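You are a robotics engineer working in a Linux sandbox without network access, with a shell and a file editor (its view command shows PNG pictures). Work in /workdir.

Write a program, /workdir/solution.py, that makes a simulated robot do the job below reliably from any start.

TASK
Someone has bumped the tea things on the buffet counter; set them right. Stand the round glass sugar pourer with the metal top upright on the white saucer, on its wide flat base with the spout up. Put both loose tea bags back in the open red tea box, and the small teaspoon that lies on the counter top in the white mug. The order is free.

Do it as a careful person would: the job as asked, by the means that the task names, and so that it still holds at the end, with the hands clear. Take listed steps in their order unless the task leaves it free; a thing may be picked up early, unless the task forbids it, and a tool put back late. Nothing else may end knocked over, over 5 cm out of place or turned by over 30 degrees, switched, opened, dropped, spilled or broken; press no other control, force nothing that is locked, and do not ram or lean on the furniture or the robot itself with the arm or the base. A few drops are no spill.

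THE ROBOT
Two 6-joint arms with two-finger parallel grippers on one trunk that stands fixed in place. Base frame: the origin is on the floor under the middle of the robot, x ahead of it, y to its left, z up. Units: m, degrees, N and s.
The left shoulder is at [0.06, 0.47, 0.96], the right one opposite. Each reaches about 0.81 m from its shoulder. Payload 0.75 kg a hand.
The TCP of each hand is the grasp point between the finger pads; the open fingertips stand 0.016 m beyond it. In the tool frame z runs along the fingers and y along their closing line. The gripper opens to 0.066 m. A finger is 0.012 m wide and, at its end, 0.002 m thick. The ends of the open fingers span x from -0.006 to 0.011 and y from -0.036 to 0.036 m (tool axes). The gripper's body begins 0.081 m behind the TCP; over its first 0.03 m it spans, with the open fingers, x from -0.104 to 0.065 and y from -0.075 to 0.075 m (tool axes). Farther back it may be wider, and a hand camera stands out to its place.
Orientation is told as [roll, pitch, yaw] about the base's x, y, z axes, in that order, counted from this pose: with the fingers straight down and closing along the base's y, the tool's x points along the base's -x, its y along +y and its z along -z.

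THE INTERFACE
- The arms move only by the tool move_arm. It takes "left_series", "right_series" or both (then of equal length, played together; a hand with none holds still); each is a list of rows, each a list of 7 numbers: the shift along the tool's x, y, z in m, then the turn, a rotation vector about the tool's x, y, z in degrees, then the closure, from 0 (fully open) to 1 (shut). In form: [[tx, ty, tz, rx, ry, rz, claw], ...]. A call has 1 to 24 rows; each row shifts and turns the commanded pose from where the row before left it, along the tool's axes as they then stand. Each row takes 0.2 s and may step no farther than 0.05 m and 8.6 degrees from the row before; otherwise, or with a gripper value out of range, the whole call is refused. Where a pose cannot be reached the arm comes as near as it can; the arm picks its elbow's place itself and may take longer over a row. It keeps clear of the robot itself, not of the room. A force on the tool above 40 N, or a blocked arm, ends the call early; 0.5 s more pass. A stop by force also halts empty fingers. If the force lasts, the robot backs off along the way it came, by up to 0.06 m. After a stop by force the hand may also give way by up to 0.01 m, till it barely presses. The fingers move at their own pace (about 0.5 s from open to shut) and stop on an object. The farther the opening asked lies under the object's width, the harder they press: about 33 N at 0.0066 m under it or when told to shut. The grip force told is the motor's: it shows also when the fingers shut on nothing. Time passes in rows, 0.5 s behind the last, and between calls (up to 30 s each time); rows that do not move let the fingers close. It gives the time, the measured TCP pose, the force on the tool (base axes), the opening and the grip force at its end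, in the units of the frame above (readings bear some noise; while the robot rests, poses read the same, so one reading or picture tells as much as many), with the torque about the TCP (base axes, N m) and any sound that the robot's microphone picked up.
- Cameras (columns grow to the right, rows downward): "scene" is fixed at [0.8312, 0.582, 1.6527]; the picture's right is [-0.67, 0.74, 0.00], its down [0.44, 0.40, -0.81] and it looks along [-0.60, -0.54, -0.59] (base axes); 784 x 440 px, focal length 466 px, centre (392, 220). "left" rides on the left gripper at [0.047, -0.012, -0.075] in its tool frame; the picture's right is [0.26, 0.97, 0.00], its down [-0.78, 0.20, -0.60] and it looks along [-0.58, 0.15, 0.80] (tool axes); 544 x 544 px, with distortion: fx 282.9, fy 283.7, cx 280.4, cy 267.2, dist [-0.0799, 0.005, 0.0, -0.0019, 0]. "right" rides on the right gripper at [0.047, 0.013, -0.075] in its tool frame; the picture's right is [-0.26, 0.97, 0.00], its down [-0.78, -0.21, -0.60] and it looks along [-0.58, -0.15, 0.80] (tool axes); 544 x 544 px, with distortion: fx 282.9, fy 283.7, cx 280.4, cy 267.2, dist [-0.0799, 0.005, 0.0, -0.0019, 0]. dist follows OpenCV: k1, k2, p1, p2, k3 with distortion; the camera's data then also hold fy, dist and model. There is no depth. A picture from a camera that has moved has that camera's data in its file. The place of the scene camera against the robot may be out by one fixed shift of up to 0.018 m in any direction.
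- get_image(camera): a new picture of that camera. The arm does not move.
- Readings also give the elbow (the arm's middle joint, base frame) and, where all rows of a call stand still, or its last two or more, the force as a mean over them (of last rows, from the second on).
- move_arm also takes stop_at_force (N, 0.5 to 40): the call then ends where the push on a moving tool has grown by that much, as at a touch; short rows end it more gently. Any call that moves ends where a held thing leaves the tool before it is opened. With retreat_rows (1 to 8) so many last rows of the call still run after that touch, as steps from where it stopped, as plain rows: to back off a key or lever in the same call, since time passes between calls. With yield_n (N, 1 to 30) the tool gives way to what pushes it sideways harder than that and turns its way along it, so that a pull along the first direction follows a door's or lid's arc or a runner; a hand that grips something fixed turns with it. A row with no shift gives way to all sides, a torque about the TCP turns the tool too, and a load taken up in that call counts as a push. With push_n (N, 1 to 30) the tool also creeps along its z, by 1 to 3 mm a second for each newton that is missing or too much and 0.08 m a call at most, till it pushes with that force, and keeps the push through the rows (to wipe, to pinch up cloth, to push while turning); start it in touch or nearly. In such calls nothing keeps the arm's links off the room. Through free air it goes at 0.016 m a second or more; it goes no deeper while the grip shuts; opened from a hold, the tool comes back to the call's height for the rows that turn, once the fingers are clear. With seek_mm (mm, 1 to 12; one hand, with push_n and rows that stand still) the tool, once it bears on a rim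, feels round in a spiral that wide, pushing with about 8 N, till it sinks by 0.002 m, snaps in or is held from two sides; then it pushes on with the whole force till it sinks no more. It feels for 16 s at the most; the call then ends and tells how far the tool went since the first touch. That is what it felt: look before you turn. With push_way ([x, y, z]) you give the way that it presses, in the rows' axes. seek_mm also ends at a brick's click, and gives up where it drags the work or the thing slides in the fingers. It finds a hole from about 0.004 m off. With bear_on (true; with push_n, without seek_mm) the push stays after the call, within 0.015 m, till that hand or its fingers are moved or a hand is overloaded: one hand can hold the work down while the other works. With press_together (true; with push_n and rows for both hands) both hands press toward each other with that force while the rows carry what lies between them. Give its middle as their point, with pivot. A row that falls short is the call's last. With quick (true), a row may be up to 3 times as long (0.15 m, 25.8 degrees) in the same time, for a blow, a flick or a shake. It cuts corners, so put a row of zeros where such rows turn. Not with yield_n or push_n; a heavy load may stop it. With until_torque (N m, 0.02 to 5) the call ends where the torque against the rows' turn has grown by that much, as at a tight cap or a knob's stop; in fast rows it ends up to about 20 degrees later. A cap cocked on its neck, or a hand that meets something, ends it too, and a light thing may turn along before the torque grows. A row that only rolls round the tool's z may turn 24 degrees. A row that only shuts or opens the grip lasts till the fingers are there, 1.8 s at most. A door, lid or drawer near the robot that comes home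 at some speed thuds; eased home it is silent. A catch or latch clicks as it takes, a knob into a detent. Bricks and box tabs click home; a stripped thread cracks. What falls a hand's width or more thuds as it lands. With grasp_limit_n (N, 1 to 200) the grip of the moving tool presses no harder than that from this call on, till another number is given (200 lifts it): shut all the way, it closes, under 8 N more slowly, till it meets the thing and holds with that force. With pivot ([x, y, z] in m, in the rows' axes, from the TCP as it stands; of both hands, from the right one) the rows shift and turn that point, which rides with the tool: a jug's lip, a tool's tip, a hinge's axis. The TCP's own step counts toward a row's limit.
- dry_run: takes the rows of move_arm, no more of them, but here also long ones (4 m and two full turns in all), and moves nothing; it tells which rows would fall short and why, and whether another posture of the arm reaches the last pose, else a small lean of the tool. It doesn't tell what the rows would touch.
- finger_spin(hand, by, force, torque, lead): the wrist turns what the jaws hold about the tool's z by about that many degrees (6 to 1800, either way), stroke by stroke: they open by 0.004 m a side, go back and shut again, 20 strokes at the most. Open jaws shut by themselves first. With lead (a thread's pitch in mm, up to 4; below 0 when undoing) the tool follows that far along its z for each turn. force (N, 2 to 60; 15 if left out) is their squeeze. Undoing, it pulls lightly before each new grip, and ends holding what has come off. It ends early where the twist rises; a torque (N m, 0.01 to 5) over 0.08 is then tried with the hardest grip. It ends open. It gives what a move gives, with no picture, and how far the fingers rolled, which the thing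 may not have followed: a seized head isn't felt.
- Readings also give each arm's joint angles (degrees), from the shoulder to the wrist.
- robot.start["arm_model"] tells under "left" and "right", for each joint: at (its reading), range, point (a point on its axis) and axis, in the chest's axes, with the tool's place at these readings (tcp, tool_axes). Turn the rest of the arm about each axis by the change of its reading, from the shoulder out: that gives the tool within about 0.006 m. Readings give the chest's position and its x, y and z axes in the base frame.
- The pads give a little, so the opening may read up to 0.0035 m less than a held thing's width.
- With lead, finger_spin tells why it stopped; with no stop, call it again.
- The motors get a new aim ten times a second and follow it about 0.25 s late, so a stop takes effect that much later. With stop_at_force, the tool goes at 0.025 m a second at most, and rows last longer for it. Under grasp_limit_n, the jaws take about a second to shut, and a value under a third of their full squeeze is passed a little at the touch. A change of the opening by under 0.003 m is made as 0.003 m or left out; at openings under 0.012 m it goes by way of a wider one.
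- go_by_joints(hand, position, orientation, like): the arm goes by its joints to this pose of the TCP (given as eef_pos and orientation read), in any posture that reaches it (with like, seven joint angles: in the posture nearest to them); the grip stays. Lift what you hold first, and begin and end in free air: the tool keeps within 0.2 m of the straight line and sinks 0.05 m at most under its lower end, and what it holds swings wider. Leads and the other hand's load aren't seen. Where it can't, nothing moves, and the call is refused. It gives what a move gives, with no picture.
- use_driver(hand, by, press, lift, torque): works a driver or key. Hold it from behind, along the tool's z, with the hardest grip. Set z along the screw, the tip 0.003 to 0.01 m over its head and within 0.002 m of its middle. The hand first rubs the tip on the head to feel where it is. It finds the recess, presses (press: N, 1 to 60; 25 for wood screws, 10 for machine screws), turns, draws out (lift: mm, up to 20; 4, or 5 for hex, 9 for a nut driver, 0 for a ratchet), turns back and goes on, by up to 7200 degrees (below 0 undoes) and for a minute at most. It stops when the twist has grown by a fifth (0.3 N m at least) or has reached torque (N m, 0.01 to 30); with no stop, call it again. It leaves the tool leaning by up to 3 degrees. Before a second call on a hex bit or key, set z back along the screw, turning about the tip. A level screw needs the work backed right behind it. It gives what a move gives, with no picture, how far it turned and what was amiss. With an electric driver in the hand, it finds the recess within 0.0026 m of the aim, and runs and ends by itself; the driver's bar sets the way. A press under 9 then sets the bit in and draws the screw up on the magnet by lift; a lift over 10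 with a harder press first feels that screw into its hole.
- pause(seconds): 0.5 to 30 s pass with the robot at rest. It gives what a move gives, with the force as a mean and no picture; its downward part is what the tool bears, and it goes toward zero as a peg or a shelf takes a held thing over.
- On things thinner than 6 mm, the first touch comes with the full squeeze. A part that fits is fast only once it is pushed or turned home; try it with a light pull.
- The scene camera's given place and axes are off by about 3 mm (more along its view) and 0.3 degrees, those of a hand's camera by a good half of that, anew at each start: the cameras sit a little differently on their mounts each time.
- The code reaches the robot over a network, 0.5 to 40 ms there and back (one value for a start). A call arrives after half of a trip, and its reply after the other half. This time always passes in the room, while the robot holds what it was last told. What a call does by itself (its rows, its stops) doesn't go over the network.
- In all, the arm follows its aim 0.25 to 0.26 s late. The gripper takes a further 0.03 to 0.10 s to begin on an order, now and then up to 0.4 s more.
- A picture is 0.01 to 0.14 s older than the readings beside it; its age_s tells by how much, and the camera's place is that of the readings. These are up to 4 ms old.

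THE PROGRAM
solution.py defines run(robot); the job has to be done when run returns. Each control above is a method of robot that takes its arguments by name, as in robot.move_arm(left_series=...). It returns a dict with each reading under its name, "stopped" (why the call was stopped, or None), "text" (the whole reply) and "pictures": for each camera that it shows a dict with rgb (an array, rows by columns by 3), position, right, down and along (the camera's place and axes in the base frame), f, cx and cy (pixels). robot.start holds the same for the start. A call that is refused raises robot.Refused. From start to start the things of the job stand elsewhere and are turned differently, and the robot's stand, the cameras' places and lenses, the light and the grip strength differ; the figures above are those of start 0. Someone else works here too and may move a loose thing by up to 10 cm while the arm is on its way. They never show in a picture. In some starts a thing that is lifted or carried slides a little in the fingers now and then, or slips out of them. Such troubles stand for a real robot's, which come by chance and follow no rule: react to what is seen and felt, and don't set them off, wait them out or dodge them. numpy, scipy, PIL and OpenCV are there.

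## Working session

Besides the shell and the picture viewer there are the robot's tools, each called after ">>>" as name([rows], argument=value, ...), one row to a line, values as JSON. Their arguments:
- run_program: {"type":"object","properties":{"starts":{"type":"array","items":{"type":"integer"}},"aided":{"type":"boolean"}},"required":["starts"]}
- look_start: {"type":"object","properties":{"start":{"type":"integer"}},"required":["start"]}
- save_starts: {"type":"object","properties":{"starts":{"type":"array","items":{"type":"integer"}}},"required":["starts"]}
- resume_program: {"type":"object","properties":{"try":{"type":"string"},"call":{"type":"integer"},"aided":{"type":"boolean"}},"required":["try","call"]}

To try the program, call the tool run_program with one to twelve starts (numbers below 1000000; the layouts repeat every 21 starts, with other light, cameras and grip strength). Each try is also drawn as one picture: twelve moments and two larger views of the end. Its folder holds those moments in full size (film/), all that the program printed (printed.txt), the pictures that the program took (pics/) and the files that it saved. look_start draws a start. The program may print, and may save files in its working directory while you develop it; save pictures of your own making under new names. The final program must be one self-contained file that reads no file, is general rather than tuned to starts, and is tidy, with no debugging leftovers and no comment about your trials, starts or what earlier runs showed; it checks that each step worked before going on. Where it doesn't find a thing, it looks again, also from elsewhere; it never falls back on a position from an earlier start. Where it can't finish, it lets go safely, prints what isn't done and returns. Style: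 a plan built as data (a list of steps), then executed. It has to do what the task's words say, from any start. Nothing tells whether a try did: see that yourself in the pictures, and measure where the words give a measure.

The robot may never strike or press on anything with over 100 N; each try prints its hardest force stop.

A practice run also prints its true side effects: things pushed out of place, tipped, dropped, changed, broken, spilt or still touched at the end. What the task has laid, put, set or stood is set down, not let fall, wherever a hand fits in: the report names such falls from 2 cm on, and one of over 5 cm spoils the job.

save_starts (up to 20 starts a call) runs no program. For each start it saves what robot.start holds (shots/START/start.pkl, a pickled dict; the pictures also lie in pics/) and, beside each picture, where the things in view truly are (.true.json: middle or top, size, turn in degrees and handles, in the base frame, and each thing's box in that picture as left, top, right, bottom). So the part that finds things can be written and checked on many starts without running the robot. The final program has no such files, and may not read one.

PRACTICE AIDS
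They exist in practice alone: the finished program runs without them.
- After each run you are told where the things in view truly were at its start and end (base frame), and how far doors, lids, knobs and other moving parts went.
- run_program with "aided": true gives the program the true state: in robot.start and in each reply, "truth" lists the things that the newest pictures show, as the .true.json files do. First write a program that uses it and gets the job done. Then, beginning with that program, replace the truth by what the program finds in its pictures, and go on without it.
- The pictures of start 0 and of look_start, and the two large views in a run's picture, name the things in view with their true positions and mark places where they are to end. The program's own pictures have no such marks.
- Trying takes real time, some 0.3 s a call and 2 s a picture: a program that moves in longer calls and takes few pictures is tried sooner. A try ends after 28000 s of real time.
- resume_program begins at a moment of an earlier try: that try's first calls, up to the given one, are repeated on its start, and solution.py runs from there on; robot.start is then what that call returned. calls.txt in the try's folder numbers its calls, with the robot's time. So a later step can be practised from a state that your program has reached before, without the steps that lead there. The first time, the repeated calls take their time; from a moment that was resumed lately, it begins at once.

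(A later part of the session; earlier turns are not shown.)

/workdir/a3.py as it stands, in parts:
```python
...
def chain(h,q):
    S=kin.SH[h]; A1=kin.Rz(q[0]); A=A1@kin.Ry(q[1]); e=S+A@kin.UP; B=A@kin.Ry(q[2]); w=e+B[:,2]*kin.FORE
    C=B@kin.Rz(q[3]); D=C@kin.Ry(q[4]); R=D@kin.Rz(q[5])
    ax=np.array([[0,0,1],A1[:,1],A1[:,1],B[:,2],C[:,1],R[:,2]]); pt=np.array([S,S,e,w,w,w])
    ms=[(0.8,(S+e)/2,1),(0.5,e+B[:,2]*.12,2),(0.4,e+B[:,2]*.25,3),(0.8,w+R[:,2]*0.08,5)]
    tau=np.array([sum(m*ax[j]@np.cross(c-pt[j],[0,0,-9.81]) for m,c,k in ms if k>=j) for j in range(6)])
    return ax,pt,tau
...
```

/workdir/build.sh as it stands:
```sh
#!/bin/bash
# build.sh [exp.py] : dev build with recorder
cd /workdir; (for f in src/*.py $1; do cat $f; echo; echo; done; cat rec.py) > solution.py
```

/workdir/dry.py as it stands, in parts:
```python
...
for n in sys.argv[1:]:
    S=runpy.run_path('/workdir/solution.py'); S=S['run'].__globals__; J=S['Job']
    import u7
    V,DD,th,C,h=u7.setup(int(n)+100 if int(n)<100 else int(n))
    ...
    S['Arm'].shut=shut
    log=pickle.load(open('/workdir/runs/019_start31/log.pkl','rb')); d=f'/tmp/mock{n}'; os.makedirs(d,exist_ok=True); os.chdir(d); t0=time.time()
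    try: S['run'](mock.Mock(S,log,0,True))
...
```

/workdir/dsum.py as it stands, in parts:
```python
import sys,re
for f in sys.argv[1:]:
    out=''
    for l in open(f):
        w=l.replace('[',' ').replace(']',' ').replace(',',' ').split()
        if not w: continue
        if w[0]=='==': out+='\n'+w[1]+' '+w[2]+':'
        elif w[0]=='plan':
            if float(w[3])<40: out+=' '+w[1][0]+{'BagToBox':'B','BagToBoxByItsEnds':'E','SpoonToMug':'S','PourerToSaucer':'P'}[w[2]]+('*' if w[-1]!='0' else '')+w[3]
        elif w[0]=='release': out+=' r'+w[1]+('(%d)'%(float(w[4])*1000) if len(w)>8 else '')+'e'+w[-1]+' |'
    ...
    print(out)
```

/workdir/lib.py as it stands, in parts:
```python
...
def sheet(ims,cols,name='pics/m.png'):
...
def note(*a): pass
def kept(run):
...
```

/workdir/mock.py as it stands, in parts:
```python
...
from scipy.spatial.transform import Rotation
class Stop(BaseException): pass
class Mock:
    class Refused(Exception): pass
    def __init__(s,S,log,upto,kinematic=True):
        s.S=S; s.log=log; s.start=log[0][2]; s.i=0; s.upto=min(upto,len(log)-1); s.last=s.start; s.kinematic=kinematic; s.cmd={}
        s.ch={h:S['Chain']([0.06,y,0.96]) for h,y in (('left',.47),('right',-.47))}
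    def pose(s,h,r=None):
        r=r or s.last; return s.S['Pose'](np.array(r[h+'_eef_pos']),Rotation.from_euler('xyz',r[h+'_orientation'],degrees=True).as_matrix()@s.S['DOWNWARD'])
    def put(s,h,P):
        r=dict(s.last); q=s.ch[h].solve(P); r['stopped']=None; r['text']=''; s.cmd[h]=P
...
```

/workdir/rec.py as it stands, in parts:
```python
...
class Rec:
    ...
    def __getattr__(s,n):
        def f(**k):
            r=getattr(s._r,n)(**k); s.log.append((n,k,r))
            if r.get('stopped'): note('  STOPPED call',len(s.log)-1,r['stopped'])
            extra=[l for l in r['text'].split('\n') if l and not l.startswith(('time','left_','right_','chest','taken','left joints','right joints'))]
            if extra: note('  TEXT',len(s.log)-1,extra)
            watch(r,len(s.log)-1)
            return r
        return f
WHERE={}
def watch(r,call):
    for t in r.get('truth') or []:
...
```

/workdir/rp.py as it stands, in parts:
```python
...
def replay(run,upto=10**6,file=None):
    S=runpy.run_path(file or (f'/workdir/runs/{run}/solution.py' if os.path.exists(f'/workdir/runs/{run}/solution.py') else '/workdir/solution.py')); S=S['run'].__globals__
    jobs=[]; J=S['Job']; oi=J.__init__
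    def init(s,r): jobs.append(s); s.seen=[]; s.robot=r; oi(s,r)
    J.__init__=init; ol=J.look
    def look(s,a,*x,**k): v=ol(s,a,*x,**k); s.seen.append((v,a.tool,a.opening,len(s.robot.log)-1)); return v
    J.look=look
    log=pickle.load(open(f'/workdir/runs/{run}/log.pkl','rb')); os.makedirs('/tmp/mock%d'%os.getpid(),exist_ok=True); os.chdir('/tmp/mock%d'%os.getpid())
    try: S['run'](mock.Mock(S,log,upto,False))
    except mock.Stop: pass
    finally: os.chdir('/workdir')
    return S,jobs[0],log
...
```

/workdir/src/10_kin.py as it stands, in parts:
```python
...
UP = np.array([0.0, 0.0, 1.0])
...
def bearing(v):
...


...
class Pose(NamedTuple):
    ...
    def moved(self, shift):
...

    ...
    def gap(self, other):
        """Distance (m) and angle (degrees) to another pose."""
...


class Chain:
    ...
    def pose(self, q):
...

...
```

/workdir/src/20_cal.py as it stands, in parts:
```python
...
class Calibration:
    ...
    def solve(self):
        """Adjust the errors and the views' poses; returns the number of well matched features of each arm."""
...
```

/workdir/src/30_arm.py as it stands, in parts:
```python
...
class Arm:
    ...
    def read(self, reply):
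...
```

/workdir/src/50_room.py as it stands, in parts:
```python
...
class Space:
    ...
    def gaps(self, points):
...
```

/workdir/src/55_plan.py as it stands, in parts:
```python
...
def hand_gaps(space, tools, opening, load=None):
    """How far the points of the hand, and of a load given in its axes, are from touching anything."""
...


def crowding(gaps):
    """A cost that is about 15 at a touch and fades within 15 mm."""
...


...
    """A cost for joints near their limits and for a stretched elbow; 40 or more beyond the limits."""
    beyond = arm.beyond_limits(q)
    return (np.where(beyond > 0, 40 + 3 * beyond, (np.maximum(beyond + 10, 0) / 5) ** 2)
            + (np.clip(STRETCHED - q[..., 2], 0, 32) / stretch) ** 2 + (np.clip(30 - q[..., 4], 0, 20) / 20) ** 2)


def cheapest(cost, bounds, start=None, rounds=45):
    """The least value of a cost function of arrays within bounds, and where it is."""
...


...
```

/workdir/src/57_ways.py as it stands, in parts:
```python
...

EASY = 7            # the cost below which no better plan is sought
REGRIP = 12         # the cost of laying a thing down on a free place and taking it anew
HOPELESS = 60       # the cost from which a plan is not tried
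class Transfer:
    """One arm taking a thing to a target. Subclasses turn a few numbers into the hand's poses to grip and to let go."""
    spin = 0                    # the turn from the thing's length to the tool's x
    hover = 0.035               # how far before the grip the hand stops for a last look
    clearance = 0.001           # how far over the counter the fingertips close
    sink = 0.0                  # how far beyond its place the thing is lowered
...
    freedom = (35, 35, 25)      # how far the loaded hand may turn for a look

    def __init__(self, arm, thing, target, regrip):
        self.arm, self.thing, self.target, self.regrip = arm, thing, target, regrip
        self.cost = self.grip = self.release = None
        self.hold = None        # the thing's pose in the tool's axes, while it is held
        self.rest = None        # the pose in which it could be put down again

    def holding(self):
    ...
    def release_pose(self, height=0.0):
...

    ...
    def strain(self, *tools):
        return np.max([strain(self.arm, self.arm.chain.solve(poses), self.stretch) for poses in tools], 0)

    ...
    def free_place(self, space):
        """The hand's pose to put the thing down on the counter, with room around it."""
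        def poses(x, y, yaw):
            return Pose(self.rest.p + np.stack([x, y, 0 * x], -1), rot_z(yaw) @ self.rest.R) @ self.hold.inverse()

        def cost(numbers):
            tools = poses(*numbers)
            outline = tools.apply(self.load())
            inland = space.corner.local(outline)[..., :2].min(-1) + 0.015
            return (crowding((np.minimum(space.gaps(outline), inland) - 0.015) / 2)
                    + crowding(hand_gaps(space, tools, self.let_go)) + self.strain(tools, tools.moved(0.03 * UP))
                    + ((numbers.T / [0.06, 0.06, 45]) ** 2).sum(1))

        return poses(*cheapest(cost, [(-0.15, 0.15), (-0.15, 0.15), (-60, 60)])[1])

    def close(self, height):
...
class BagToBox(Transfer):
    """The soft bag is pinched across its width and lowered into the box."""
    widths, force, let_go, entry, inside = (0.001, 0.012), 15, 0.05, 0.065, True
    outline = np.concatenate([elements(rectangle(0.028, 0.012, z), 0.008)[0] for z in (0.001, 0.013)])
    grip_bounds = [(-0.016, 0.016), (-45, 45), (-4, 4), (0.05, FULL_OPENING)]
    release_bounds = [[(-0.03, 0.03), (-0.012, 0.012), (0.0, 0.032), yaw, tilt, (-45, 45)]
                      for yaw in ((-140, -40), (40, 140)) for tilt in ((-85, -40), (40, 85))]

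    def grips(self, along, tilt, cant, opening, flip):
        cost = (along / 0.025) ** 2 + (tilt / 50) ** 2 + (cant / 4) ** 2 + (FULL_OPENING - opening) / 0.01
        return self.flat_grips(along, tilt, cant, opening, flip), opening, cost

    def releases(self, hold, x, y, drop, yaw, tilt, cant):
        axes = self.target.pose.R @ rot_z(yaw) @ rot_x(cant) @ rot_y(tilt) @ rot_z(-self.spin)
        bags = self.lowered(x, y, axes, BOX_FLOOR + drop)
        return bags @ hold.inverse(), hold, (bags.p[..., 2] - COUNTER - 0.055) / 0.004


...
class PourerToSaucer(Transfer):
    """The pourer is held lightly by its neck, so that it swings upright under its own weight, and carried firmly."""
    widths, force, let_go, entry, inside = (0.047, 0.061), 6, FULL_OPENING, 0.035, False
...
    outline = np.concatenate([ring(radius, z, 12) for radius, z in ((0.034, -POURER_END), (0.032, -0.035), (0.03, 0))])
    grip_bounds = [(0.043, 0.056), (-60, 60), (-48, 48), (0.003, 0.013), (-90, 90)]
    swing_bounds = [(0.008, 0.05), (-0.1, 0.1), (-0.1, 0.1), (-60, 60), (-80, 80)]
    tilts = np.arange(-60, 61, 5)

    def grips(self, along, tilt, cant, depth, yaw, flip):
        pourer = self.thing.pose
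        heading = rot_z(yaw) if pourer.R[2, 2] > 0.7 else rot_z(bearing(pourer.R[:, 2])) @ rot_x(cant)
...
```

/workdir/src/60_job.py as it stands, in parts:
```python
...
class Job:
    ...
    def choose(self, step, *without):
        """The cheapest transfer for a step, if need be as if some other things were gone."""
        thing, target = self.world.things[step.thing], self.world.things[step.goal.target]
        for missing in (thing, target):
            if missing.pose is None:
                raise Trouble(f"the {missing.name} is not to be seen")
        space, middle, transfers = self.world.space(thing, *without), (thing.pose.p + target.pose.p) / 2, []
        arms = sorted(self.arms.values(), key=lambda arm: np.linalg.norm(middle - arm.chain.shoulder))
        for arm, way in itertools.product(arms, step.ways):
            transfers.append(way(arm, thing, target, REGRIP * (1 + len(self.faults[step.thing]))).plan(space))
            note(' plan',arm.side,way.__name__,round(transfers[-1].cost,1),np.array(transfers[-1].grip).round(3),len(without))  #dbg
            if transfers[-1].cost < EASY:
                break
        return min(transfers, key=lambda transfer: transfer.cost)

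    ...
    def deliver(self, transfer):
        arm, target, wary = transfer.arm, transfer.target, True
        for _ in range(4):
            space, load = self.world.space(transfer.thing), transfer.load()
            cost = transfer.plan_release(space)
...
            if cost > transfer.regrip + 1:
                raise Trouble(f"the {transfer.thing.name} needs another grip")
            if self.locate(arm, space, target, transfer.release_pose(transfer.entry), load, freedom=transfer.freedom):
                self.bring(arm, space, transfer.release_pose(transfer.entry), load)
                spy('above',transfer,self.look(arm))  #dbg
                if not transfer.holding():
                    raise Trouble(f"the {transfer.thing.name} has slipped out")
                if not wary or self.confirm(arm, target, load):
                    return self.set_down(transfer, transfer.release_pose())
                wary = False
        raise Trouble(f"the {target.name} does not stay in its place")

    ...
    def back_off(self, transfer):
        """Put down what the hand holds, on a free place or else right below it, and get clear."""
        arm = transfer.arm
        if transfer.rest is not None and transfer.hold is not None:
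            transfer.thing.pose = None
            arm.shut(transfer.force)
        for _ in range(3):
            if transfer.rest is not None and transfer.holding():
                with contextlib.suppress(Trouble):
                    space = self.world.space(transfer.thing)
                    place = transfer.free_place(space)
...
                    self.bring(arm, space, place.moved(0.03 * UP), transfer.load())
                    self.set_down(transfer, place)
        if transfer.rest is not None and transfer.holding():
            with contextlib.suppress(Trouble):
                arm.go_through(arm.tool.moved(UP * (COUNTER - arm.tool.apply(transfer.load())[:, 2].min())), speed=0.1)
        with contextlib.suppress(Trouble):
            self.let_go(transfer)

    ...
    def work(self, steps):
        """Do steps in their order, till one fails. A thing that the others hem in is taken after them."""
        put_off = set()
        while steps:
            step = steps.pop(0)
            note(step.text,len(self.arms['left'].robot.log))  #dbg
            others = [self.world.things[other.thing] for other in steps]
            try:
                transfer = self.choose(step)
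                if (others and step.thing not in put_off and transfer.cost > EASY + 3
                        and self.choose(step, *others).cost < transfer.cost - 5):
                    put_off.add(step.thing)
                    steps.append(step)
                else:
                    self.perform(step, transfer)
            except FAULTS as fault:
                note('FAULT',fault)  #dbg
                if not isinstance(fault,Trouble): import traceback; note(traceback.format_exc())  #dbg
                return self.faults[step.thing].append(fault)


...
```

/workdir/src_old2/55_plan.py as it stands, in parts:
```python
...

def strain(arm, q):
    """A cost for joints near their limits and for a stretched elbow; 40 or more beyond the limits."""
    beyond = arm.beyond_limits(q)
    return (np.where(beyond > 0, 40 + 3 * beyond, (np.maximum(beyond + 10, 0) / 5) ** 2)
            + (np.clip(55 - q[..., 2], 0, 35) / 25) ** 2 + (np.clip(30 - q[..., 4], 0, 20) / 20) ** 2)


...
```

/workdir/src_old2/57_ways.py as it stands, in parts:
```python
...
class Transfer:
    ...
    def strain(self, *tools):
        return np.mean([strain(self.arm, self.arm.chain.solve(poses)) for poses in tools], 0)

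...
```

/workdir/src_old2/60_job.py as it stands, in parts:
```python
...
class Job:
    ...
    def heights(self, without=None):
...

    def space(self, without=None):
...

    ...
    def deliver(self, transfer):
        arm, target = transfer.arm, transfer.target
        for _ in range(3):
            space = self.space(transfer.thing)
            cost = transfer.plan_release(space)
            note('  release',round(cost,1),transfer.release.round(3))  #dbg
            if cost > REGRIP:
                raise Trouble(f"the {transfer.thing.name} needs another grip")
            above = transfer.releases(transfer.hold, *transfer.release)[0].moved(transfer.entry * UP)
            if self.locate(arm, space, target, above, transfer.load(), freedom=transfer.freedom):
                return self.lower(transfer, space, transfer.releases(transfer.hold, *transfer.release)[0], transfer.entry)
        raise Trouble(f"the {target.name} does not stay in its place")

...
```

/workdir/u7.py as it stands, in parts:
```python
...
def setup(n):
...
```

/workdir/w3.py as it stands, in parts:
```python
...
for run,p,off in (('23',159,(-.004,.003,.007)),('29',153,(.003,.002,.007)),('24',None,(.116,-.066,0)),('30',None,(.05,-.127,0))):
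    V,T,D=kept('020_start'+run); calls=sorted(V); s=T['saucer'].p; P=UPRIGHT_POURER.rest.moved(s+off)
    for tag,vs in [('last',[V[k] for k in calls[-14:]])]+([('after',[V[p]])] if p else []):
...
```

```bash
cd /workdir && python3 - <<'E'
def sub(f,a,b):
    s=open(f).read(); assert s.count(a)==1,(f,a,s.count(a)); open(f,'w').write(s.replace(a,b))
f='src/55_plan.py'
sub(f,"def strain(arm, q):","def strain(arm, q, stretch=7):")
sub(f,"0, 32) / 7) ** 2","0, 32) / stretch) ** 2")
f='src/57_ways.py'
sub(f,"strain(self.arm, self.arm.chain.solve(poses)) for","strain(self.arm, self.arm.chain.solve(poses), self.stretch) for")
sub(f,"    freedom = (35, 35, 25) ","    stretch = 12                # the stretching of the elbow that counts as one unit of cost\n    freedom = (35, 35, 25) ")
sub(f,"hover, clearance, sink, freedom = 0.045, 0.0, 0.001, (25, 3, 3)","hover, clearance, sink, stretch, freedom = 0.045, 0.0, 0.001, 7, (25, 3, 3)")
sub(f,"(0.0, 0.04), yaw","(0.0, 0.032), yaw")
sub(f,"COUNTER - 0.055) / 0.005","COUNTER - 0.055) / 0.004")
f='src/60_job.py'
sub(f,"            note('  release',round(cost,1),transfer.release.round(3))  #dbg","            note('  release',round(cost,1),transfer.release.round(3),'el',int(arm.chain.solve(transfer.release_pose())[2]))  #dbg")
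sub(f,"                    place = transfer.free_place(space)\n","                    place = transfer.free_place(space)\n                    note('  free place',(place@transfer.hold).p,transfer.rest.p,np.array((place@transfer.hold).gap(transfer.rest)))  #dbg\n")
E
sed -i "s/if len(w)>6 else '')+' |'/if len(w)>8 else '')+'e'+w[-1]+' |'/" dsum.py
./build.sh && export OMP_NUM_THREADS=1 OPENBLAS_NUM_THREADS=1 && (ONLY=bag python3 dry.py 26 > /tmp/o1.txt 2>&1 & G='plan|release|swing|TROUBLE|FAULT|route|rror' ONLY=bag python3 dry.py 24 27 > /tmp/o2.txt 2>&1; wait); cat /tmp/o1.txt | sed 's/  */ /g' | cut -c1-160; python3 dsum.py /tmp/o2.txt; python3 - <<'E'
import u7,numpy as np
from lib import *
V,DD,th,C,h=u7.setup(126)
for t in th: print(t.name,t.pose.p.round(3),int(bearing(t.pose.R[:,0])))
H=np.max([h]+[t.heights() for t in th],0); sheet([cv2.resize(((H-.9).clip(0)*2000)[::-1,::-1],None,fx=2,fy=2)],1)
E
```

```text
== 26 217s
 plan left BagToBox 12.2 [ 0.003 18.046 -0.092 0.066 0. ] 0
 plan left BagToBoxByItsEnds 29.7 [ 0.002 -10.201 4. 0.066 0. ] 0
 plan right BagToBox 213.1 [ 0.005 44.91 -3.992 0.065 180. ] 0
 plan right BagToBoxByItsEnds 21.1 [ 0.001 33.969 0.316 0.066 180. ] 0
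 plan left BagToBox 12.2 [ 0.003 18.046 -0.092 0.066 0. ] 1
 plan left BagToBoxByItsEnds 29.7 [ 0.002 -10.201 4. 0.066 0. ] 1
 plan right BagToBox 213.1 [ 0.005 44.91 -3.992 0.065 180. ] 1
 plan right BagToBoxByItsEnds 21.1 [ 0.001 33.969 0.316 0.066 180. ] 1
 release 38.0 [ 0.03 0.002 0.029 129.117 -61.744 30.35 ] el 64
TROUBLE the first tea bag needs another grip 13
 free place [0.4629 0.0451 0.903 ] [0.4723 0.0486 0.903 ] [0.0101 0.3189]
FAULT the first tea bag needs another grip
 plan left BagToBox 24.1 [ 0.001 16.087 0.065 0.066 0. ] 0
 plan left BagToBoxByItsEnds 36.7 [ 0.002 -10.521 3.983 0.066 0. ] 0
 plan right BagToBox 213.6 [ 0.002 44.937 -3.965 0.066 180. ] 0
 plan right BagToBoxByItsEnds 32.6 [ 0.002 33.187 0.148 0.066 180. ] 0
 plan left BagToBox 24.1 [ 0.001 16.087 0.065 0.066 0. ] 1
 plan left BagToBoxByItsEnds 36.7 [ 0.002 -10.521 3.983 0.066 0. ] 1
 plan right BagToBox 213.6 [ 0.002 44.937 -3.965 0.066 180. ] 1
 plan right BagToBoxByItsEnds 32.6 [ 0.002 33.187 0.148 0.066 180. ] 1
 release 37.9 [ 0.023 -0.011 0. -139.325 -51.055 -41.815] el 59
TROUBLE the first tea bag needs another grip 31
 free place [0.4627 0.042 0.903 ] [0.4629 0.0451 0.903 ] [0.0031 1.0628]
FAULT the first tea bag needs another grip
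 plan left BagToBox 58.9 [ 0.016 39.395 -3.935 0.057 180. ] 0
 plan left BagToBoxByItsEnds 20.5 [ 0.002 31.002 -0.003 0.066 0. ] 0
 plan right BagToBox 455.1 [ -0.016 -44.948 -3.976 0.051 0. ] 0
 plan right BagToBoxByItsEnds 400.2 [ 0.002 44.976 -3.958 0.066 180. ] 0
 plan left BagToBox 58.9 [ 0.016 39.395 -3.935 0.057 180. ] 1
 plan left BagToBoxByItsEnds 20.5 [ 0.002 31.002 -0.003 0.066 0. ] 1
 plan right BagToBox 455.1 [ -0.016 -44.948 -3.976 0.051 0. ] 1
 plan right BagToBoxByItsEnds 400.2 [ 0.002 44.976 -3.958 0.066 180. ] 1
 release 29.5 [ 0.027 0.005 0. 104.713 -51.425 44.992] el 58
TROUBLE the second tea bag needs another grip 49
 free place [0.4549 0.174 0.903 ] [0.4511 0.2522 0.903 ] [0.0783 6.4656]
FAULT the second tea bag needs another grip
 plan left BagToBox 37.2 [ 0.016 44.999 -3.969 0.066 180. ] 0
 plan left BagToBoxByItsEnds 32.3 [ 0.002 23.257 0.13 0.066 0. ] 0
 plan right BagToBox 350.0 [ -0.016 -44.989 -3.991 0.058 0. ] 0
 plan right BagToBoxByItsEnds 231.7 [ 0.002 44.988 -3.992 0.066 180. ] 0
 plan left BagToBox 37.2 [ 0.016 44.999 -3.969 0.066 180. ] 1
 plan left BagToBoxByItsEnds 32.3 [ 0.002 23.257 0.13 0.066 0. ] 1
 plan right BagToBox 350.0 [ -0.016 -44.989 -3.991 0.058 0. ] 1
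 plan right BagToBoxByItsEnds 231.7 [ 0.002 44.988 -3.992 0.066 180. ] 1
 release 31.6 [ 0.029 0.005 0. 101.698 -42.233 44.944] el 59
TROUBLE the second tea bag needs another grip 67
 free place [0.4615 0.1461 0.903 ] [0.4549 0.174 0.903 ] [0.0286 6.5112]
FAULT the second tea bag needs another grip
 plan left BagToBox 13.4 [ 0.016 35.709 -1.445 0.063 180. ] 0
 plan left BagToBoxByItsEnds 48.4 [ -0.002 -11.806 3.754 0.066 0. ] 0
 plan right BagToBox 208.1 [ 0.01 44.962 -3.99 0.065 180. ] 0
 plan right BagToBoxByItsEnds 38.5 [ 0.001 32.534 -0.917 0.066 180. ] 0
 plan left BagToBox 13.5 [ 0.016 28.555 -0.324 0.065 0. ] 1
 plan left BagToBoxByItsEnds 48.6 [ 0.002 -12.111 3.989 0.066 0. ] 1
 plan right BagToBox 207.7 [ 0.014 44.714 -3.986 0.065 180. ] 1
 plan right BagToBoxByItsEnds 38.5 [ 0.001 32.534 -0.917 0.066 180. ] 1
 release 11.1 [ 0.023 0.005 0.032 133.268 -81.431 16.172] el 57
 viewpoint 7.3635 [ -0.0733 0.0579 0.0021 3.212 -0.8151 -22.4715]
 plan left BagToBox 43.4 [ 0.016 44.994 -3.995 0.066 180. ] 0
 plan left BagToBoxByItsEnds 36.3 [ -0.002 35.833 3.973 0.066 180. ] 0
 plan right BagToBox 363.4 [ -0.016 -44.988 -3.994 0.052 0. ] 0
 plan right BagToBoxByItsEnds 175.0 [ 0.002 44.982 -3.997 0.066 180. ] 0
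 release 26.5 [ 0.027 0.005 0. 93.739 -44.046 44.961] el 57

24 42s: lB8.2 lE19.8 rE25.7 r6.2(31)e62 | lB7.9 lE16.7 r7.6(27)e68 |
27 80s: lB11.1 lE26.5 rB10.2 rE20.5 lB*11.1 lE*26.5 rB*10.2 rE*20.5 r4.9(24)e60 | lB11.2 lE20.3 rE26.1 r28.5(0)e76 | <TROUBLE the second tea bag needs another grip 38> lB12.2 lE32.3 rE32.5 r9.4(28)e61 |
saucer [ 0.439 -0.102  0.9  ] 0
mug [ 0.44  -0.308  0.9  ] -143
tea box [0.611 0.024 0.9  ] 175
tea bag [0.472 0.049 0.9  ] 155
tea bag [0.451 0.252 0.9  ] 106
teaspoon [ 0.464 -0.216  0.9  ] -4
sugar pourer [ 0.59  -0.19   0.931] -96
```

View /workdir/pics/m.png

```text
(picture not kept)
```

```bash
cd /workdir
cat > w5.py <<'E'
from lib import *
ims=[]
for run in ('23','24','29','30'):
    V,T,D=kept('020_start'+run)
    ks=[k for k in sorted(V) if .001<V[k].opening<.004]
    for k in ks[0:1]+ks[3:5]:
        im=V[k].rgb[60:330,135:405].copy(); cv2.putText(im,f'{run}:{k}',(4,18),0,.6,(255,255,0),2); ims.append(im)
sheet(ims,6)
E
python3 w5.py; grep -h "plan left Bag" runs/020_start{23,24,29,30}/notes.txt | sed 's/  */ /g' | cut -c1-75
```

```text
 plan left BagToBox 6.0 [ -0.016 -34.924 0.108 0.066 180. ] [-0.01 -0.005 0
 plan left BagToBox 5.3 [ 0.016 22.224 0.05 0.066 0. ] [ 0.013 -0.008 0.008
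 plan left BagToBox 6.3 [ 0.008 24.882 -0.801 0.066 0. ] [ 0. 0.011 0.021 7
 plan left BagToBoxByItsEnds 16.9 [ 0.002 33.603 2.943 0.066 0. ] [ -0.026 
 plan left BagToBox 5.6 [ 0.014 29.21 -0.841 0.064 0. ] [ -0.002 0.009 0.00
 plan left BagToBox 6.2 [ 0.014 39.235 0.496 0.065 180. ] [ -0.01 -0.011 0.
 plan left BagToBoxByItsEnds 16.9 [ 0.001 22.232 -1.446 0.066 0. ] [ 0.027 
 plan left BagToBox 18.4 [ -0.016 -44.999 -3.992 0.066 0. ] [ -0.009 -0.01 
 plan left BagToBoxByItsEnds 15.8 [ 0.002 39.067 -0.609 0.066 180. ] [ -0.0
 plan left BagToBox 6.5 [ -0.016 -14.653 -0.749 0.066 180. ] [ 0.02 -0.009 
 plan left BagToBoxByItsEnds 17.5 [ 0.002 27.57 1.071 0.066 0. ] [ 0.014 -0
 plan left BagToBox 7.9 [ 0.015 38.176 -0.557 0.066 0. ] [ 0.007 -0.005 0.0
 plan left BagToBoxByItsEnds 15.8 [ 0.002 33.394 -0.61 0.066 0. ] [ 0.015 -
 plan left BagToBox 9.6 [ 0.016 37.298 -1.258 0.051 0. ] [ -0.004 -0.006 0.
 plan left BagToBoxByItsEnds 16.7 [ 0.002 32.585 1.354 0.066 0. ] [ 0.017 -
```

View /workdir/pics/m.png

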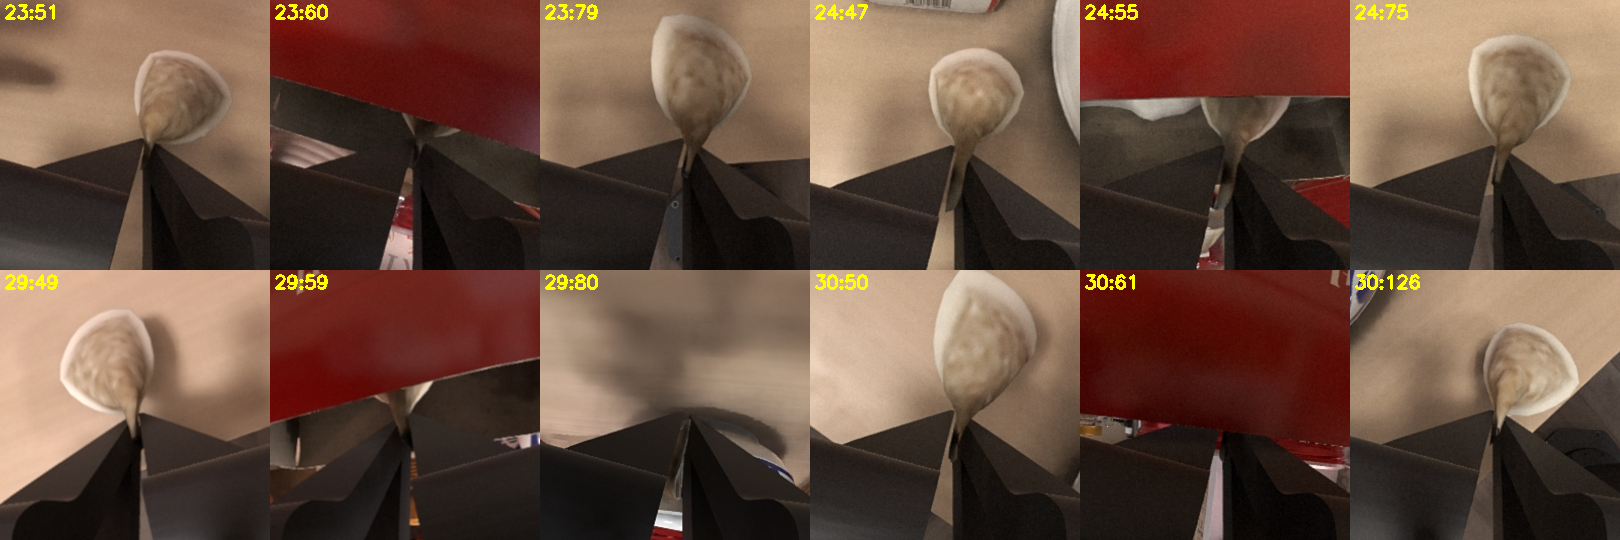

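```bash
cd /workdir && python3 - <<'E'
def sub(f,a,b):
    s=open(f).read(); assert s.count(a)==1,(f,a,s.count(a)); open(f,'w').write(s.replace(a,b))
f='src/57_ways.py'
sub(f,"(0.0, 0.032), yaw","(0.0, 0.042), yaw")
sub(f,"COUNTER - 0.055) / 0.004","COUNTER - 0.055) / 0.005")
sub(f,"REGRIP = 12 ","REGRIP = 18 ")
sub(f,'''        """The hand's pose to put the thing down on the counter, with room around it."""''','''        """The hand's pose to put the thing down on the counter, with room around it and pointing at the arm."""''')
sub(f,'''            return (crowding((np.minimum(space.gaps(outline), inland) - 0.015) / 2)
                    + crowding(hand_gaps(space, tools, self.let_go)) + self.strain(tools, tools.moved(0.03 * UP))
                    + ((numbers.T / [0.06, 0.06, 45]) ** 2).sum(1))

        return poses(*cheapest(cost, [(-0.15, 0.15), (-0.15, 0.15), (-60, 60)])[1])
''','''            things = tools @ self.hold
            askew = np.sin(np.radians(bearing(things.R[..., 0]) - bearing(things.p - self.arm.chain.shoulder))) ** 2
            return (crowding((np.minimum(space.gaps(outline), inland) - 0.015) / 2)
                    + crowding(hand_gaps(space, tools, self.let_go)) + self.strain(tools, tools.moved(0.03 * UP))
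                    + 8 * askew * bool(self.thing.shape.symmetry) + ((numbers.T / [0.07, 0.07, 70]) ** 2).sum(1))

        return poses(*cheapest(cost, [(-0.15, 0.15), (-0.15, 0.15), (-90, 90)])[1])
''')
sub('src/60_job.py',"REGRIP * (1 + len(self.faults[step.thing]))","REGRIP + 6 * len(self.faults[step.thing])")
sub('src/60_job.py',"transfer.cost > EASY + 3","transfer.cost > 2 * EASY")
sub(f,"EASY = 7 ","EASY = 8 ")
E
./build.sh && export OMP_NUM_THREADS=1 OPENBLAS_NUM_THREADS=1 G='plan|release|swing|TROUBLE|FAULT|route|rror' && (timeout 560 python3 dry.py 26 33 34 35 36 37 > /tmp/o1.txt 2>&1 & timeout 560 python3 dry.py 27 38 39 40 41 30 > /tmp/o2.txt 2>&1; wait); python3 dsum.py /tmp/o1.txt /tmp/o2.txt
```

```text
26 84s: lB10.4 lE35.7 rE27.1 r8.9(41)e61 | lE26.5 lE*26.5 r30.7(1)e59 | <TROUBLE the second tea bag needs another grip 34> lB11.3 lE30.6 r8.9(42)e61 | rS3.4 r1.4(4)e116 | rP6.7 sw1.8 el53 r0.5e84 |
33 27s: lB3.9 r2.5(4)e62 | lB3.5 r2.0(4)e62 | rS5.6 r2.3(4)e105 | rP23.7 lP17.7 sw4.5 el52 r0.9e90 |
34 35s: lB7.0 r5.5(36)e65 | lB9.5 lE16.2 r6.2(32)e64 | rS2.0 r1.5(4)e127 | rP3.5 sw0.8 el55 r0.3e63 |
35 29s: lB4.5 r2.5(10)e61 | lB3.3 r1.8(10)e64 | rS10.4 lS22.7 r3.6(11)e103 | rP35.4 lP24.5 sw5.8 el43 r1.0e82 |
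36 26s: lB3.2 r1.9(2)e64 | lB3.2 r1.3(3)e69 | rS2.1 r1.5(4)e115 | rP15.3 lP19.2 sw2.2 el53 r0.7e77 |
37 25s: lB3.4 r1.8(3)e65 | lB5.6 r4.1(6)e62 | rS5.3 r1.8(4)e95 | rP32.6 sw2.3 el50 r0.5e63 |

27 49s: lB9.4 lE32.5 rB9.4 rE17.4 r4.2(26)e62 | lB10.1 lE26.3 rE23.5 r7.8(39)e63 | rS4.9 r2.2(4)e110 | rP4.5 sw1.5 el54 r0.5e88 |
38 40s: lB7.9 r7.1(37)e58 | lB11.1 lE26.4 r7.5(37)e56 | rS4.5 r2.2(4)e79 | rP10.5 sw2.6 el52 r0.8e66 |
39 22s: lB2.7 r1.2(0)e67 | lB2.5 r1.4(0)e81 | rS5.5 r1.5(4)e72 | lP5.8 sw1.7 el55 r0.6e88 |
40 24s: lB4.2 r1.9(0)e65 | lB3.0 r0.5(0)e67 | rS14.4 lS6.7 r3.0(4)e60 | lP1.5 sw0.7 el55 r0.5e92 |
41 70s: lB8.3 lE26.7 rE30.7 r7.4(38)e64 | lB8.4 lE26.4 r7.5(38)e63 | rS17.4 rS*7.7 rP18.6 rP*18.6 sw4.2 el48 r1.3e61 | rS7.8 r5.2(15)e97 |
30 53s: lB7.3 r6.4(39)e62 | lB10.6 lE19.4 r7.5(26)e56 | rS23.3 rS*23.3 r63.8(16)e106 | <TROUBLE the teaspoon needs another grip 58> rS5.5 r1.8(4)e93 | rP9.0 sw2.6 el52 r0.6e77 |
```

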